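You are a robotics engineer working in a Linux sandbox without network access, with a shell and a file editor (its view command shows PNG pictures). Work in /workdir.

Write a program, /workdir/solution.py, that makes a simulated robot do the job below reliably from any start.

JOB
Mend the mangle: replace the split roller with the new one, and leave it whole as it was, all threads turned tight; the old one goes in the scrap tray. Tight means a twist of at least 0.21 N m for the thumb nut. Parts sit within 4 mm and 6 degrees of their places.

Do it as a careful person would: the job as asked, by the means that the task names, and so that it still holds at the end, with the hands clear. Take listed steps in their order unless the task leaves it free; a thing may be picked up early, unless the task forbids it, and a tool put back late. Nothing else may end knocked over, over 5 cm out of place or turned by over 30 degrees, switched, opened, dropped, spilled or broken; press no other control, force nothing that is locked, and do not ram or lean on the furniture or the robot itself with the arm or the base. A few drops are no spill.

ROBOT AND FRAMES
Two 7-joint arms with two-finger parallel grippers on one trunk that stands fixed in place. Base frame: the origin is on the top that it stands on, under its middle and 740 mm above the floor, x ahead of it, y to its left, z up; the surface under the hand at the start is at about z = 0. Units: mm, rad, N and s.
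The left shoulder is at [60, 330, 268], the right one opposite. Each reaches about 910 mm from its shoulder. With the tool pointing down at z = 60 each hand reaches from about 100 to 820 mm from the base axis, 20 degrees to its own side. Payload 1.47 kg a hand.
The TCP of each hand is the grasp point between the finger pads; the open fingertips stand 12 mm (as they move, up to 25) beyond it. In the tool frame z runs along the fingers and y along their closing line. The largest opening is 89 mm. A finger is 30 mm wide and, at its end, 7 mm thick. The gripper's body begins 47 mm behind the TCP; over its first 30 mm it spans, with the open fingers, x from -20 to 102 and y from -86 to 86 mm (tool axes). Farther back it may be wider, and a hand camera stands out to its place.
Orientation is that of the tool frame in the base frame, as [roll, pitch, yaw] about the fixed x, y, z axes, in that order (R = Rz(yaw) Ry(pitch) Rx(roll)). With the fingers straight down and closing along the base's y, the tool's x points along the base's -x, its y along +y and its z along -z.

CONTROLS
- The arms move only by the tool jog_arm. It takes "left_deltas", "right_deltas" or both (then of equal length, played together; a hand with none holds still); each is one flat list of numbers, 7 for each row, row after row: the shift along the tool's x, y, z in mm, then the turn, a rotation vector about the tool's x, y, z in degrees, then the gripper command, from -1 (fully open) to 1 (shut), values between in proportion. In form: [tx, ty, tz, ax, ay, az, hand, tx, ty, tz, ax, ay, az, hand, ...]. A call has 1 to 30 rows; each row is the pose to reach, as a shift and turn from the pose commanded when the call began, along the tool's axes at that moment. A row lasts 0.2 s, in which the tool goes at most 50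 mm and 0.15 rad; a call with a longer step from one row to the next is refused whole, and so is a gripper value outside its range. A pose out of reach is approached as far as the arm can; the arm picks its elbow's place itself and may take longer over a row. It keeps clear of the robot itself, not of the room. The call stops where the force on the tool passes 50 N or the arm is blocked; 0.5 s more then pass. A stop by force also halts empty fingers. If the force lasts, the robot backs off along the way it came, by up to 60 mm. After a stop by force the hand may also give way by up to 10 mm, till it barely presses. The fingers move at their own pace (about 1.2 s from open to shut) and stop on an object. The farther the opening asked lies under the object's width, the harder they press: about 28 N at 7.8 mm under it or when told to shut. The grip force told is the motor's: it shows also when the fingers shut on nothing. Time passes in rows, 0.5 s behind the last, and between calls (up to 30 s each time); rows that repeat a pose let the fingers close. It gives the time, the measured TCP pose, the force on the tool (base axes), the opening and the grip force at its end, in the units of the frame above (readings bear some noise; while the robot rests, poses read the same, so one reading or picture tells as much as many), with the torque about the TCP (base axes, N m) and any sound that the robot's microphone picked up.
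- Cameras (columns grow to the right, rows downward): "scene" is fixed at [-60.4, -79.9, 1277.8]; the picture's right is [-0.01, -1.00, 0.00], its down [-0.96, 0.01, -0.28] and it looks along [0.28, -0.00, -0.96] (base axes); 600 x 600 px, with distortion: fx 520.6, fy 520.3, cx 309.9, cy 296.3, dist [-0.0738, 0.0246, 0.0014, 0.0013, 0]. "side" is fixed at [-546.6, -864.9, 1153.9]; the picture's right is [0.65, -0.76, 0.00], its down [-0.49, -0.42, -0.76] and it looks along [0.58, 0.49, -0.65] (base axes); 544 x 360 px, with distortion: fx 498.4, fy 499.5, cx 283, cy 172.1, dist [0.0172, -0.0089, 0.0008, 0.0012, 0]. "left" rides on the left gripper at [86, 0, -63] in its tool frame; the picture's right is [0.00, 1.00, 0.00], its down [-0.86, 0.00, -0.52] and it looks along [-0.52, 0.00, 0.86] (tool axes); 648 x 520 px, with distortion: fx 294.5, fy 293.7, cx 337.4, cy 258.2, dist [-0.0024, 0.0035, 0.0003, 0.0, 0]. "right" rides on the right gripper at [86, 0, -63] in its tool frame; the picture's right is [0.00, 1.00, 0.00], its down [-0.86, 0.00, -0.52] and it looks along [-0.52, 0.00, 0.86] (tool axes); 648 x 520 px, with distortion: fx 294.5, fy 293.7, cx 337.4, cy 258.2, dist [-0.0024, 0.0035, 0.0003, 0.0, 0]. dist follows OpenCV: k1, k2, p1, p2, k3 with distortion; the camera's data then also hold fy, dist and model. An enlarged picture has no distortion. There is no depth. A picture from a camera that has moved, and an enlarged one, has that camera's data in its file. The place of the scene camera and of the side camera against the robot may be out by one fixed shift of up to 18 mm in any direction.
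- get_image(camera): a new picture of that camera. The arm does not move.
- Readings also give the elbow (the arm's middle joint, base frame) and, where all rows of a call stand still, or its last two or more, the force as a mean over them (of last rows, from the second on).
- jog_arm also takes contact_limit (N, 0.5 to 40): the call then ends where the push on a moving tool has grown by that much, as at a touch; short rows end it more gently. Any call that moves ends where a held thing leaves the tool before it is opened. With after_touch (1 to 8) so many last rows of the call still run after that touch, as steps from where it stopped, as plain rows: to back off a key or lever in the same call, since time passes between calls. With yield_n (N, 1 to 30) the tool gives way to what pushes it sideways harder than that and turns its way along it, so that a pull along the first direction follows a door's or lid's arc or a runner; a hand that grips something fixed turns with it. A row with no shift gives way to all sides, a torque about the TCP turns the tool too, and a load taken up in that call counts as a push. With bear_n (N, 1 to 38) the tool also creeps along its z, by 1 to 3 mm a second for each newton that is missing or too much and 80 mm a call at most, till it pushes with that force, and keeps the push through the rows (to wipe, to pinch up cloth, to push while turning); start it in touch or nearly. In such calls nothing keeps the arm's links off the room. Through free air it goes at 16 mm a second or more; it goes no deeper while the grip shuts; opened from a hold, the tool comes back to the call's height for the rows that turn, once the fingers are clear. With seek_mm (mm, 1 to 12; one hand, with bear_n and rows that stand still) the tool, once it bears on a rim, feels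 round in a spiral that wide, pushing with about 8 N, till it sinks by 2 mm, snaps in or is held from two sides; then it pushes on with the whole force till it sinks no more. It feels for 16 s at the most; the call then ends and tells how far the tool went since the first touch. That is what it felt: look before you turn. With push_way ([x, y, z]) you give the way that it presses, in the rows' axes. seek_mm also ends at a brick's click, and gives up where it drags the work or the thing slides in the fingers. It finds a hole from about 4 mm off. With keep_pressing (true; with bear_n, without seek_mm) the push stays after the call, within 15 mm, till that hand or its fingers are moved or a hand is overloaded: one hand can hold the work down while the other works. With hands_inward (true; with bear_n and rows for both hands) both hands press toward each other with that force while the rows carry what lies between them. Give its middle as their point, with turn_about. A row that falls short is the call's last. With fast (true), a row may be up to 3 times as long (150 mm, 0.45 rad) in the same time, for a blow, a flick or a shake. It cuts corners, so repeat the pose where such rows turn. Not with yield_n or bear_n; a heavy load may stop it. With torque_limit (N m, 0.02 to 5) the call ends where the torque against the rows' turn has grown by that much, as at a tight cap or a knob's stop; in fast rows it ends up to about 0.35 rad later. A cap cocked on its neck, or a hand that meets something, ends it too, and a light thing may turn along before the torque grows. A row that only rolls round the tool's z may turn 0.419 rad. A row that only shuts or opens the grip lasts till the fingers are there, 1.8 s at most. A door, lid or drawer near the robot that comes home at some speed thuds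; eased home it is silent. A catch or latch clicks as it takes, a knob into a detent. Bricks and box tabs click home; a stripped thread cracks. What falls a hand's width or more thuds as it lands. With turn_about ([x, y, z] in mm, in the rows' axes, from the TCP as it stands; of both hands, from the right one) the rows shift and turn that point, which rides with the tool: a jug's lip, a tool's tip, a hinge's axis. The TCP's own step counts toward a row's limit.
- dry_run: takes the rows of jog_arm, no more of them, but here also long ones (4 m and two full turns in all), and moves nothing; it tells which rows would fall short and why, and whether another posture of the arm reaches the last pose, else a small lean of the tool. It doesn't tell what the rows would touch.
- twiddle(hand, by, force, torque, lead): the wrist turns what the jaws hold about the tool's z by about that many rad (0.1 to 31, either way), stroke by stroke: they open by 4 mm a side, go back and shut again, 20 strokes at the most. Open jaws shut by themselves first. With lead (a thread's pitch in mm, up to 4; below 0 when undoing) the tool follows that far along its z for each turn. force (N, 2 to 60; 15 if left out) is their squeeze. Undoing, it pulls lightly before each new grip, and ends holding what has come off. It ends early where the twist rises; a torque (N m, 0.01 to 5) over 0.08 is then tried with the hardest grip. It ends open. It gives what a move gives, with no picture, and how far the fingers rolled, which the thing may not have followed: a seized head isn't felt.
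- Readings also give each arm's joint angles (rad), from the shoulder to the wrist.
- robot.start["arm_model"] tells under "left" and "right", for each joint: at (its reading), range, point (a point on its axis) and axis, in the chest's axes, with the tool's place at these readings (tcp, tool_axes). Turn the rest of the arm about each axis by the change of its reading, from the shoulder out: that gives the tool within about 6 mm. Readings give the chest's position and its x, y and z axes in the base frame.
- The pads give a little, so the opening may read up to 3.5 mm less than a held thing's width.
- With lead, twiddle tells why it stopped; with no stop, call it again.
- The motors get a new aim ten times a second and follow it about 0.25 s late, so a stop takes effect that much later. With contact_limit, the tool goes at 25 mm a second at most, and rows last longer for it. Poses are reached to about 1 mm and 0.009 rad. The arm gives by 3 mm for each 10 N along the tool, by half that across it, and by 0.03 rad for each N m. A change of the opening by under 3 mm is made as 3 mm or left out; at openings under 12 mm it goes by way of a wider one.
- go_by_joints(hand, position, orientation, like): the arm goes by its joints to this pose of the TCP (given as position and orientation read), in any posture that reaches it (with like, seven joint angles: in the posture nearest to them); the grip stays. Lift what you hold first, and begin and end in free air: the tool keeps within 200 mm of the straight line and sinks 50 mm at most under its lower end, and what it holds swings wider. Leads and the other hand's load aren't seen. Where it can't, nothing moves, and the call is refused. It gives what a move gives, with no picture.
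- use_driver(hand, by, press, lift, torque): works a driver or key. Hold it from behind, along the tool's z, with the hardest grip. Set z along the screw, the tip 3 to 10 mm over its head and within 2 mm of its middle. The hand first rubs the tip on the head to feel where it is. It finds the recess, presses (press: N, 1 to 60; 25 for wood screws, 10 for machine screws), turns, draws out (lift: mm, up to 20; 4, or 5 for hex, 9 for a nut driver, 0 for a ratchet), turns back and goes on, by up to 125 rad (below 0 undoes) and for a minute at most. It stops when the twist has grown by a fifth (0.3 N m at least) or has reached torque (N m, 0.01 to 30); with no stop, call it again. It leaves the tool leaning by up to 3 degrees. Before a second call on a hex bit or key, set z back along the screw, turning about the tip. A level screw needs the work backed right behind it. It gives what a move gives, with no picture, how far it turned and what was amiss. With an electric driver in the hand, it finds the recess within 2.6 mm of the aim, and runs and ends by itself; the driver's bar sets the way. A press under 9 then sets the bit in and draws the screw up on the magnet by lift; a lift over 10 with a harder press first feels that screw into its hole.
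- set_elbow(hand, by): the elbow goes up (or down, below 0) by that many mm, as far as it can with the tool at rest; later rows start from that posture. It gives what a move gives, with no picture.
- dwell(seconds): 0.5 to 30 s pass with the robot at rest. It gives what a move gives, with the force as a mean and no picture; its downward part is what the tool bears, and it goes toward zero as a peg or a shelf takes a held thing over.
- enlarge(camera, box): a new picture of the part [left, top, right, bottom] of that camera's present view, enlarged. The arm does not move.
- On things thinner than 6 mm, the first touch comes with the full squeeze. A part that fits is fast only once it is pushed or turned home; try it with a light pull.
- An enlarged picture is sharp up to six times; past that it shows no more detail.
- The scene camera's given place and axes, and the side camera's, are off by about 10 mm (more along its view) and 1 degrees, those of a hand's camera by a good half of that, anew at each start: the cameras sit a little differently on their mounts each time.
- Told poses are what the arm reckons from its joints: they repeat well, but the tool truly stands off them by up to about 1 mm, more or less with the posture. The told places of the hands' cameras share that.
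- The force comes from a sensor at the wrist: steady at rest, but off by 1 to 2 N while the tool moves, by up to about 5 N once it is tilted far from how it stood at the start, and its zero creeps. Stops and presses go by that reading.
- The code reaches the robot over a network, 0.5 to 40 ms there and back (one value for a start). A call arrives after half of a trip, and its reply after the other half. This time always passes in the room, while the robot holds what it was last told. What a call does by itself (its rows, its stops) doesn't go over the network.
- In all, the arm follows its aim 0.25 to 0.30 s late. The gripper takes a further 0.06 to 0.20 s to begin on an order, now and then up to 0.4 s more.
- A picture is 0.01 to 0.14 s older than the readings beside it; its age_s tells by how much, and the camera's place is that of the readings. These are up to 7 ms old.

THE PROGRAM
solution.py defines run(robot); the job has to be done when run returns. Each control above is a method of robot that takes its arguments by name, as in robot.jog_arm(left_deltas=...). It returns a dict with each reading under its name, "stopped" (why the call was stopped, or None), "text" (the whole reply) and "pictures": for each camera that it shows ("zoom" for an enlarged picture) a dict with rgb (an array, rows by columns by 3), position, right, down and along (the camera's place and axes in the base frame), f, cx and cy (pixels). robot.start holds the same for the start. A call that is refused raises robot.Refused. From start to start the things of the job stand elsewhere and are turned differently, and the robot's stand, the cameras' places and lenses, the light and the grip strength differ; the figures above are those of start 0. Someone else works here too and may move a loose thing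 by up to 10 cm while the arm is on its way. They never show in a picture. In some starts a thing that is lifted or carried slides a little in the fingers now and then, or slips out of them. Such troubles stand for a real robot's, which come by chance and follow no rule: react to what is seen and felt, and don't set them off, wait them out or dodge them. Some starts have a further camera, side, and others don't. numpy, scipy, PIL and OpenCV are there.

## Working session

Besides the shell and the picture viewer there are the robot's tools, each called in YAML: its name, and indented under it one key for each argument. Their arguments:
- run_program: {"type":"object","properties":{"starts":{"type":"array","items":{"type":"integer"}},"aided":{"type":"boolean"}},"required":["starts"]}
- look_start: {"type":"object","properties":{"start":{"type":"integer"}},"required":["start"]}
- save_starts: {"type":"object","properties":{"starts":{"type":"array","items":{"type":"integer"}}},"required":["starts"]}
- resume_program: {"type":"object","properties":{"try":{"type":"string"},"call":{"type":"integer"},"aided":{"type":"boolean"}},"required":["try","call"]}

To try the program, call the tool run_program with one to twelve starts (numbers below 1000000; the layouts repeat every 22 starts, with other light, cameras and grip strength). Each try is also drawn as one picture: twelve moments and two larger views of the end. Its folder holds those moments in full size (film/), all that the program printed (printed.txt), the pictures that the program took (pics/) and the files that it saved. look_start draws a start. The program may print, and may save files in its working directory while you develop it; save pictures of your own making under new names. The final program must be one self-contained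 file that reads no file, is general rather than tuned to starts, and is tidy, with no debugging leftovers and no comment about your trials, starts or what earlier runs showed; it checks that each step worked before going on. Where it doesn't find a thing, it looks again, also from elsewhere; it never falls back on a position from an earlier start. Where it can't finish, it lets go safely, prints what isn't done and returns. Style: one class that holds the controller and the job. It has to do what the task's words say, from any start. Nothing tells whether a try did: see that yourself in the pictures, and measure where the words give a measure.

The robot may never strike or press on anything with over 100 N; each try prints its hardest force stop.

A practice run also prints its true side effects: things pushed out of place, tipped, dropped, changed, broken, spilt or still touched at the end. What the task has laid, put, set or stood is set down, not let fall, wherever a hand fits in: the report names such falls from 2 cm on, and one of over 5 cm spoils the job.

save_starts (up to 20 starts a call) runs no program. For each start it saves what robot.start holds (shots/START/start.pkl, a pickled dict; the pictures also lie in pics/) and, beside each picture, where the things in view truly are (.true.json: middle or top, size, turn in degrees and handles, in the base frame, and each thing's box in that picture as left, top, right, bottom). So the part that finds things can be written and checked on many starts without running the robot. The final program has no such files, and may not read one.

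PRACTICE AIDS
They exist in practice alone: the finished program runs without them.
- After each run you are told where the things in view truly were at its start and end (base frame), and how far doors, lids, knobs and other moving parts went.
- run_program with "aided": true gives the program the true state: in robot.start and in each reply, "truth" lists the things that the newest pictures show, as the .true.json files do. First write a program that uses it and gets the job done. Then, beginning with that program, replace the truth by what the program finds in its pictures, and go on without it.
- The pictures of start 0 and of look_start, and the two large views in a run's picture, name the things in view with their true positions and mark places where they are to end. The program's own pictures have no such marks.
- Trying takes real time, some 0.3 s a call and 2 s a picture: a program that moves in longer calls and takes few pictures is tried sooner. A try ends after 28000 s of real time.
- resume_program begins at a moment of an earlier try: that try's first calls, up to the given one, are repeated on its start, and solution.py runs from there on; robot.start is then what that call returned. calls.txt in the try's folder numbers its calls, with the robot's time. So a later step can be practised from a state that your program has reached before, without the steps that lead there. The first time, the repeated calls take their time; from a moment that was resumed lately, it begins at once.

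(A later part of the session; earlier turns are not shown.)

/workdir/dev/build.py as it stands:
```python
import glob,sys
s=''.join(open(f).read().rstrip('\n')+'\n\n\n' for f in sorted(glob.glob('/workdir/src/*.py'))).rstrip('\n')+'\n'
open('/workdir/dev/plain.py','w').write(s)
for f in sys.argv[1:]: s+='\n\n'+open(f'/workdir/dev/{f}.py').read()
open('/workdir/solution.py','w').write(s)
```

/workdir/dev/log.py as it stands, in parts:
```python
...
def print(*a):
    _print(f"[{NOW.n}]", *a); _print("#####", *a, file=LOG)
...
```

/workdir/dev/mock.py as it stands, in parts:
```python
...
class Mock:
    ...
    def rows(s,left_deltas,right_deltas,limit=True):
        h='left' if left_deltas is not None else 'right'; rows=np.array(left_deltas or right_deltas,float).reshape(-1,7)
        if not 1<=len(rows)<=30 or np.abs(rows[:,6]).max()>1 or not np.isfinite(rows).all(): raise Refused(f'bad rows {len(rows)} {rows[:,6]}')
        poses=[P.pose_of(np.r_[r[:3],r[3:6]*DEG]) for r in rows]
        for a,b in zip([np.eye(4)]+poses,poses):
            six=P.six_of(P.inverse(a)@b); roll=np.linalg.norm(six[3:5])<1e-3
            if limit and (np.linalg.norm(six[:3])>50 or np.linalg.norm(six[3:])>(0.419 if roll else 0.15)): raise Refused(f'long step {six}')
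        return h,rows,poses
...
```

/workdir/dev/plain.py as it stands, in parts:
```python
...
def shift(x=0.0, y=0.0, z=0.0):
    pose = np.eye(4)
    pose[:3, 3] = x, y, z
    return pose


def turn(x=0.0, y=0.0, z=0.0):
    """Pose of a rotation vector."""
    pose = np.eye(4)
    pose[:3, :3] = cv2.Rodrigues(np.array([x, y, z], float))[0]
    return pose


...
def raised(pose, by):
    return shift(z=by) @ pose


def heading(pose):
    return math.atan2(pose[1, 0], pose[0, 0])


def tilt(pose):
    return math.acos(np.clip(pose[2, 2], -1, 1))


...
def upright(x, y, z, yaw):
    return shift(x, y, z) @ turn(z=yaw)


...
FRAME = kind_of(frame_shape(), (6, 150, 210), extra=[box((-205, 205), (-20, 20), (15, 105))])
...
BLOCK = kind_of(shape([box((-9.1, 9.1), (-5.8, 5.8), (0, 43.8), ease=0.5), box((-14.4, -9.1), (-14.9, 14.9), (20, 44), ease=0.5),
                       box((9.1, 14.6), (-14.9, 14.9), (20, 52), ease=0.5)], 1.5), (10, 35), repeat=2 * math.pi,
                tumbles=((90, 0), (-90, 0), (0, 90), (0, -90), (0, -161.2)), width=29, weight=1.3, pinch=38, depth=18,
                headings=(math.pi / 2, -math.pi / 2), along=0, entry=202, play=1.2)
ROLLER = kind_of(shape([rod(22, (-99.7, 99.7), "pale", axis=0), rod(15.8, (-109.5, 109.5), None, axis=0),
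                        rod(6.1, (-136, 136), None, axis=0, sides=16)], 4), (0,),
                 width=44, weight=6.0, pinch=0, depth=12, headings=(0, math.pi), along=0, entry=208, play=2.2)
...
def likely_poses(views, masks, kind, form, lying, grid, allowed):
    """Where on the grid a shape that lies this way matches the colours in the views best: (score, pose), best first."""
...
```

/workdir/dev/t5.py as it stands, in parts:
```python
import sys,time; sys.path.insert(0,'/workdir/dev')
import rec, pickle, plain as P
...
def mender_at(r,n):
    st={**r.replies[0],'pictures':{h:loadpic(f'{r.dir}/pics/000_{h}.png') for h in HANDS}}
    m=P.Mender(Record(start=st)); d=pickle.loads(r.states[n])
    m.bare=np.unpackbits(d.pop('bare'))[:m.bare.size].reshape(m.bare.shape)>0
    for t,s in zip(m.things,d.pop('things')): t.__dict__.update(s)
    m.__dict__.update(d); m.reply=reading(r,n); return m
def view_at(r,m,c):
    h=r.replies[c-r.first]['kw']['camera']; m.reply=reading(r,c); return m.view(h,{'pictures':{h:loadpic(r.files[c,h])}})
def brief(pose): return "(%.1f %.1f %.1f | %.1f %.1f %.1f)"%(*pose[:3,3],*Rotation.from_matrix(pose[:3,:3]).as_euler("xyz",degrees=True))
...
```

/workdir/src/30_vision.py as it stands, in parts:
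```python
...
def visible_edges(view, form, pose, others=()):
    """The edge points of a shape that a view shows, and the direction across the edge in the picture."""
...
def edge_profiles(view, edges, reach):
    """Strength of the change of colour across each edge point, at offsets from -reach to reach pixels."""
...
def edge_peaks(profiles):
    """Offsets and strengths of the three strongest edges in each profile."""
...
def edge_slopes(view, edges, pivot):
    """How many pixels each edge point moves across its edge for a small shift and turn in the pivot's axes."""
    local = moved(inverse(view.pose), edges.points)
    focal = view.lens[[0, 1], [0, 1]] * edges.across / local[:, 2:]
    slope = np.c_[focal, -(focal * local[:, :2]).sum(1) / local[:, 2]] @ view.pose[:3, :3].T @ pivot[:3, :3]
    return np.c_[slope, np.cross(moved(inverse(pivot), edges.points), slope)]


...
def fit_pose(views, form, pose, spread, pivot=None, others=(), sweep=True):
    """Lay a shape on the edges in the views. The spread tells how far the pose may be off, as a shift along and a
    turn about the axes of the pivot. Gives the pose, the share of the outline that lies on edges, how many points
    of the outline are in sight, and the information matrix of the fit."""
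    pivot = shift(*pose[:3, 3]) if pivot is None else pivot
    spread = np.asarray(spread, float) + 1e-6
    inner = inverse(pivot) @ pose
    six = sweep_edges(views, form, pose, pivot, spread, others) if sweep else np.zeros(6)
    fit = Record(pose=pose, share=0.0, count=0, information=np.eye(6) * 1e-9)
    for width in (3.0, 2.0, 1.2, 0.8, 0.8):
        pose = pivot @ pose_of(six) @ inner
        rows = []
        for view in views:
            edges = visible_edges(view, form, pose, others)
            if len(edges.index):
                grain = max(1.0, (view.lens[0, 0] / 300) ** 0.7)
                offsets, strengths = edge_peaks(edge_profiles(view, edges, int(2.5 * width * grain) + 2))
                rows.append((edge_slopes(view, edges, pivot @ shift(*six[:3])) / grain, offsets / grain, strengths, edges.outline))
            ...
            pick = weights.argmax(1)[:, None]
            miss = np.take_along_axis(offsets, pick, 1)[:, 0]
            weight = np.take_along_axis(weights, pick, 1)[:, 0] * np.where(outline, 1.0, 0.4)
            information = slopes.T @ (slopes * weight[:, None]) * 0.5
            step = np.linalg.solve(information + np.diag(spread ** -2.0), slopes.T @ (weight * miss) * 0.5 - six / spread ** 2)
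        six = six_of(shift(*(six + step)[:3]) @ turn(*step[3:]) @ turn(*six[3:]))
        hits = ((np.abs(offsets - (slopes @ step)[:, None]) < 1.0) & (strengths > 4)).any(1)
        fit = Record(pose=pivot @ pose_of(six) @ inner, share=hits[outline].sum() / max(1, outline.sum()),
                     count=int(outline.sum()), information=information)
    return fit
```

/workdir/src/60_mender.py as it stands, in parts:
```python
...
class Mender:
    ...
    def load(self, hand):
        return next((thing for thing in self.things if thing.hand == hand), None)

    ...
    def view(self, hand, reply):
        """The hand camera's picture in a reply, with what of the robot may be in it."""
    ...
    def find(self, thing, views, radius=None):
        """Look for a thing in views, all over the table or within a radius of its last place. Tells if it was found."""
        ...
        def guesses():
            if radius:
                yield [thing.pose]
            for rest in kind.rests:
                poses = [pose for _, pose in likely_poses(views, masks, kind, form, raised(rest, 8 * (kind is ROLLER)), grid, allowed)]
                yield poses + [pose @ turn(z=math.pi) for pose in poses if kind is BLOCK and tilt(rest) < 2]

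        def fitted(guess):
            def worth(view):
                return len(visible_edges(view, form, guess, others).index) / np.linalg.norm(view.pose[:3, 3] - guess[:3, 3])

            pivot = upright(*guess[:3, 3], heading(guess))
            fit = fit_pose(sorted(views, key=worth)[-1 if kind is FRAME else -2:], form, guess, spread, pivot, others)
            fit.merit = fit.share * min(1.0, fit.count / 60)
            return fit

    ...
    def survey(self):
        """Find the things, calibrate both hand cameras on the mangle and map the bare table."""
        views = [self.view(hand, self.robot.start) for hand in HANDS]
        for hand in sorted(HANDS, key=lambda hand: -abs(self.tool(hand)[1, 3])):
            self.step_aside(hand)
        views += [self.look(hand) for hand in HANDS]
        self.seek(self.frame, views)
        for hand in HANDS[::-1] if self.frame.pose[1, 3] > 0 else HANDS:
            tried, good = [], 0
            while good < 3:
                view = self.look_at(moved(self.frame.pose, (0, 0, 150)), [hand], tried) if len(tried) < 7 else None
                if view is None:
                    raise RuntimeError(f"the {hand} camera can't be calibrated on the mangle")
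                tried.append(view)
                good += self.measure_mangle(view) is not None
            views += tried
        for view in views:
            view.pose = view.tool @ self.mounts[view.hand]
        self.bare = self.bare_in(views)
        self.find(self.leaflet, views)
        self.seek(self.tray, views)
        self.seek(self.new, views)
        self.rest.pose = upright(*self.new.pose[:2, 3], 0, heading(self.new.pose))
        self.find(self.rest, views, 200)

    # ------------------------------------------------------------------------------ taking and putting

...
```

```bash
cd /workdir; cp runs/014*/pics/000_left.* runs/014*/pics/000_right.* runs/016*/pics/; python3 dev/t6.py
```

```text
216 bottom moved [-0.75 -0.78  2.59] turn [1.02 0.96 0.76] 0.85 sd [0.09 0.55 0.98 0.65 0.38 0.48]
220 bottom moved [-0.87  0.01  1.49] turn [-0.16  0.8  -0.09] 0.85 sd [0.06 0.37 0.32 0.57 0.27 0.35]
263 bottom moved [ 0.13 -1.14 -0.47] turn [ 1.68 -0.13  0.41] 0.86 sd [0.09 0.54 0.97 0.68 0.42 0.48]
267 bottom moved [ 0.15  0.42 -0.21] turn [-0.54 -0.11 -0.26] 0.84 sd [0.07 0.34 0.31 0.54 0.28 0.32]
224 bottom moved [-0.4  -0.16  1.17] turn [ 0.06  1.23 -0.24] 0.81 sd [0.14 0.58 0.5  0.67 0.5  0.62]
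271 bottom moved [-1.45  0.27  1.97] turn [-0.53  0.9  -0.23] 0.82 sd [0.14 0.57 0.52 0.67 0.55 0.63]
119 bottom moved [-0.39 -0.58  0.32] turn [0.81 0.51 0.06] 0.78 sd [0.14 0.57 0.52 0.65 0.5  0.62]
133 bottom moved [-0.14 -0.27 -0.11] turn [ 0.46  0.5  -0.29] 0.88 sd [0.14 0.55 0.5  0.64 0.52 0.62]

216 bottom moved [-1.17 -0.86  3.1 ] turn [1.21 0.52 0.97] 0.89 sd [0.09 0.51 1.   0.54 0.38 0.48]
220 bottom moved [-1.28 -0.28  1.75] turn [0.59 0.34 0.56] 0.87 sd [0.07 0.34 0.33 0.46 0.26 0.35]
263 bottom moved [-0.07 -0.87 -0.01] turn [ 1.08 -0.11  0.05] 0.91 sd [0.09 0.51 0.98 0.56 0.4  0.46]
267 bottom moved [-0.52  0.23  0.43] turn [-0.39 -0.28 -0.03] 0.82 sd [0.07 0.31 0.32 0.41 0.28 0.31]
224 bottom moved [-1.07 -0.17  1.99] turn [ 0.19  1.34 -0.04] 0.81 sd [0.14 0.49 0.48 0.44 0.49 0.59]
271 bottom moved [-2.09  0.14  2.71] turn [-0.33  0.93 -0.  ] 0.83 sd [0.11 0.5  0.51 0.46 0.37 0.44]
119 bottom moved [-0.9  -0.52  0.65] turn [ 0.82 -0.13  0.08] 0.82 sd [0.15 0.52 0.52 0.5  0.54 0.63]
133 bottom moved [-0.76 -0.36  0.74] turn [ 0.56  0.85 -0.12] 0.92 sd [0.11 0.48 0.47 0.46 0.34 0.44]

216 bottom moved [-1.54 -0.95  3.6 ] turn [1.28 0.25 1.21] 0.91 sd [0.1  0.51 1.   0.54 0.38 0.48]
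220 bottom moved [-1.84 -0.15  2.2 ] turn [ 0.21 -0.2   0.26] 0.89 sd [0.07 0.34 0.34 0.45 0.26 0.36]
263 bottom moved [-0.43 -1.02  0.34] turn [ 1.26 -0.56  0.4 ] 0.91 sd [0.09 0.52 1.01 0.59 0.4  0.45]
267 bottom moved [-1.41 -0.08  1.47] turn [-0.27 -0.26 -0.16] 0.85 sd [0.07 0.33 0.33 0.42 0.26 0.31]
224 bottom moved [-1.51 -0.26  2.44] turn [0.42 1.26 0.15] 0.81 sd [0.16 0.51 0.5  0.45 0.55 0.68]
271 bottom moved [-2.57 -0.14  3.12] turn [-0.02  0.68  0.09] 0.81 sd [0.11 0.5  0.52 0.48 0.37 0.46]
119 bottom moved [-1.36 -0.6   1.05] turn [ 0.85 -0.56  0.25] 0.83 sd [0.16 0.52 0.52 0.5  0.53 0.64]
133 bottom moved [-1.15 -0.42  0.73] turn [ 0.55 -0.39 -0.18] 0.91 sd [0.12 0.49 0.49 0.46 0.37 0.48]
```

```bash
cd /workdir; cp -r src /tmp/src_bak2; python3 - <<'E'
import re
def sub(path,a,b,n=1):
    s=open(path).read(); assert s.count(a)>=1,(path,a); assert n==0 or s.count(a)==n,(path,a,s.count(a)); open(path,'w').write(s.replace(a,b))
V='src/30_vision.py'; M='src/60_mender.py'
sub(V,'''    fit = Record(pose=pose, share=0.0, count=0, information=np.eye(6) * 1e-9)
''','''    fit = Record(pose=pose, share=0.0, count=0, information=np.eye(6) * 1e-9, places=np.zeros((0, 3)), hits=np.zeros(0))
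''')
sub(V,'''        for view in views:
            edges = visible_edges(view, form, pose, others)
            if len(edges.index):
                grain = max(1.0, (view.lens[0, 0] / 300) ** 0.7)
                offsets, strengths = edge_peaks(edge_profiles(view, edges, int(2.5 * width * grain) + 2))
                rows.append((edge_slopes(view, edges, pivot @ shift(*six[:3])) / grain, offsets / grain, strengths, edges.outline))
        if not rows:
            return fit
        slopes, offsets, strengths, outline = (np.concatenate(column) for column in zip(*rows))
''','''        for number, view in enumerate(views):
            edges = visible_edges(view, form, pose, others)
            if len(edges.index):
                rows.append((edge_slopes(view, edges, pivot @ shift(*six[:3])), edges.outline,
                             np.c_[edges.pixels, np.full(len(edges.index), 100 * number)],
                             *edge_peaks(edge_profiles(view, edges, int(2.5 * width) + 2))))
        if not rows:
            return fit
        slopes, outline, places, offsets, strengths = (np.concatenate(column) for column in zip(*rows))
''')
sub(V,'''                     count=int(outline.sum()), information=information)
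    return fit
''','''                     count=int(outline.sum()), information=information, places=places, hits=hits)
    return fit


def outdoes(fit, rival):
    """Whether a fit is better than a rival, judged only by the edge points in which the two differ."""
    apart = np.linalg.norm(fit.places[:, None] - rival.places, axis=2) > 2.5
    own, other = fit.hits[apart.all(1)], rival.hits[apart.all(0)]
    return own.sum() / (len(own) + 4) > other.sum() / (len(other) + 4) + 0.05
''')
sub(M,'''                poses = [pose for _, pose in likely_poses(views, masks, kind, form, raised(rest, 8 * (kind is ROLLER)), grid, allowed)]
                yield poses + [pose @ turn(z=math.pi) for pose in poses if kind is BLOCK and tilt(rest) < 2]
''','''                yield [pose for _, pose in likely_poses(views, masks, kind, form, raised(rest, 8 * (kind is ROLLER)), grid, allowed)]
''')
sub(M,'''            pivot = upright(*guess[:3, 3], heading(guess))
            fit = fit_pose(sorted(views, key=worth)[-1 if kind is FRAME else -2:], form, guess, spread, pivot, others)
            fit.merit''','''            chosen, pivot = sorted(views, key=worth)[-1 if kind is FRAME else -2:], upright(*guess[:3, 3], heading(guess))
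            fit = fit_pose(chosen, form, guess, spread, pivot, others)
            if kind is BLOCK and tilt(guess) < 2 and fit.share > 0.5:
                flipped = fit_pose(chosen, form, fit.pose @ turn(z=math.pi), spread, pivot, others)
                fit = flipped if outdoes(flipped, fit) else fit
            fit.merit''')
E
cat > dev/t7.py <<'E'
import sys; sys.path.insert(0,'/workdir/dev')
from t5 import *
import warnings; warnings.simplefilter('ignore')
def od(fit,rival):
    apart = np.linalg.norm(fit.places[:, None] - rival.places, axis=2) > 2.5
    own, other = fit.hits[apart.all(1)], rival.hits[apart.all(0)]
    print('    flipped %d/%d (%.2f) vs %d/%d (%.2f)'%(own.sum(),len(own),fit.share,other.sum(),len(other),rival.share), brief(rival.pose))
    return own.sum() / (len(own) + 4) > other.sum() / (len(other) + 4) + 0.05
P.outdoes=od
for name,cs in (('016',((177,9),(183,9),(188,9),(192,9),(202,9),(206,9),(216,9),(220,9),(263,8),(267,8))),('014',((169,9),))):
  r=load(name)
  for c,k in cs:
    m=mender_at(r,c-1); v=view_at(r,m,c); t=time.time(); b=m.things[k]; before=brief(b.pose)
    print(c,m.find(b,[v],150),before,'->',brief(b.pose),'%.1f s'%(time.time()-t))
E
python3 dev/build.py; python3 dev/t7.py
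```

```text
    flipped 12/17 (0.81) vs 17/31 (0.52) (319.3 -39.8 14.9 | 90.0 0.0 -100.7)
    flipped 10/35 (0.61) vs 10/32 (0.60) (264.1 -27.8 14.9 | 90.0 -0.0 76.8)
177 True (351.4 -84.6 0.0 | 0.0 0.0 -90.9) -> (313.8 -38.5 14.9 | -90.0 -0.0 80.2) 0.5 s
    flipped 15/18 (0.76) vs 1/17 (0.72) (313.6 -38.9 14.9 | -90.0 -0.0 79.5)
    flipped 1/17 (0.73) vs 15/18 (0.76) (313.7 -38.6 14.9 | 90.0 -0.0 -100.3)
    flipped 15/18 (0.76) vs 1/17 (0.72) (313.7 -38.9 14.9 | -90.0 0.0 79.5)
183 True (313.7 -38.7 14.9 | -90.0 -0.0 80.3) -> (313.7 -38.6 14.9 | 90.0 0.0 -100.3) 1.4 s
    flipped 6/20 (0.85) vs 16/19 (0.89) (313.7 -38.5 14.9 | 90.0 -0.0 -99.7)
188 True (313.7 -38.6 14.9 | 90.0 -0.0 -100.3) -> (313.7 -38.5 14.9 | 90.0 -0.0 -99.7) 0.2 s
    flipped 1/24 (0.72) vs 18/24 (0.81) (313.7 -38.9 14.9 | 90.0 -0.0 -100.3)
192 True (313.7 -38.5 14.9 | 90.0 -0.0 -99.7) -> (313.7 -38.9 14.9 | 90.0 -0.0 -100.3) 0.3 s
    flipped 2/38 (0.63) vs 29/37 (0.86) (352.9 -82.5 14.9 | 90.0 -0.0 -30.4)
202 True (352.0 -84.0 14.9 | 90.0 0.0 -31.7) -> (352.9 -82.5 14.9 | 90.0 -0.0 -30.4) 0.3 s
    flipped 5/46 (0.46) vs 32/45 (0.66) (353.5 -82.7 14.9 | 90.0 -0.0 -32.2)
    flipped 5/45 (0.46) vs 32/45 (0.64) (353.6 -82.8 14.9 | 90.0 0.0 -32.2)
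206 True (352.9 -82.5 14.9 | 90.0 -0.0 -30.4) -> (353.5 -82.7 14.9 | 90.0 -0.0 -32.2) 1.3 s
    flipped 0/15 (0.64) vs 14/15 (0.79) (352.7 -83.1 -0.0 | 0.0 0.0 -31.1)
    flipped 14/15 (0.79) vs 0/15 (0.64) (353.3 -83.5 -0.0 | -0.0 -0.0 149.8)
216 True (352.0 -84.0 0.0 | 0.0 0.0 -31.7) -> (352.7 -83.1 -0.0 | 0.0 0.0 -31.1) 1.3 s
    flipped 8/55 (0.63) vs 45/56 (0.81) (352.5 -83.1 -0.0 | 0.0 0.0 -31.4)
220 True (352.7 -83.1 -0.0 | 0.0 0.0 -31.1) -> (352.5 -83.1 -0.0 | 0.0 0.0 -31.4) 0.2 s
    flipped 0/15 (0.78) vs 10/14 (0.81) (399.0 227.5 0.0 | -0.0 -0.0 117.4)
    flipped 10/14 (0.81) vs 0/15 (0.78) (398.6 227.9 0.0 | 0.0 0.0 -62.9)
263 True (399.5 227.8 0.0 | 0.0 0.0 117.9) -> (399.0 227.5 0.0 | -0.0 -0.0 117.4) 0.2 s
    flipped 6/45 (0.60) vs 39/44 (0.81) (398.6 226.8 0.0 | 0.0 0.0 117.8)
267 True (399.0 227.5 0.0 | -0.0 -0.0 117.4) -> (398.6 226.8 0.0 | 0.0 0.0 117.8) 0.2 s
    flipped 0/14 (0.76) vs 15/15 (0.85) (351.4 -84.6 0.0 | 0.0 0.0 -90.9)
    flipped 15/15 (0.85) vs 0/14 (0.76) (351.3 -85.0 0.0 | -0.0 -0.0 89.5)
169 True (352.6 -84.2 0.0 | 0.0 0.0 -91.5) -> (351.4 -84.6 0.0 | 0.0 0.0 -90.9) 0.2 s
```

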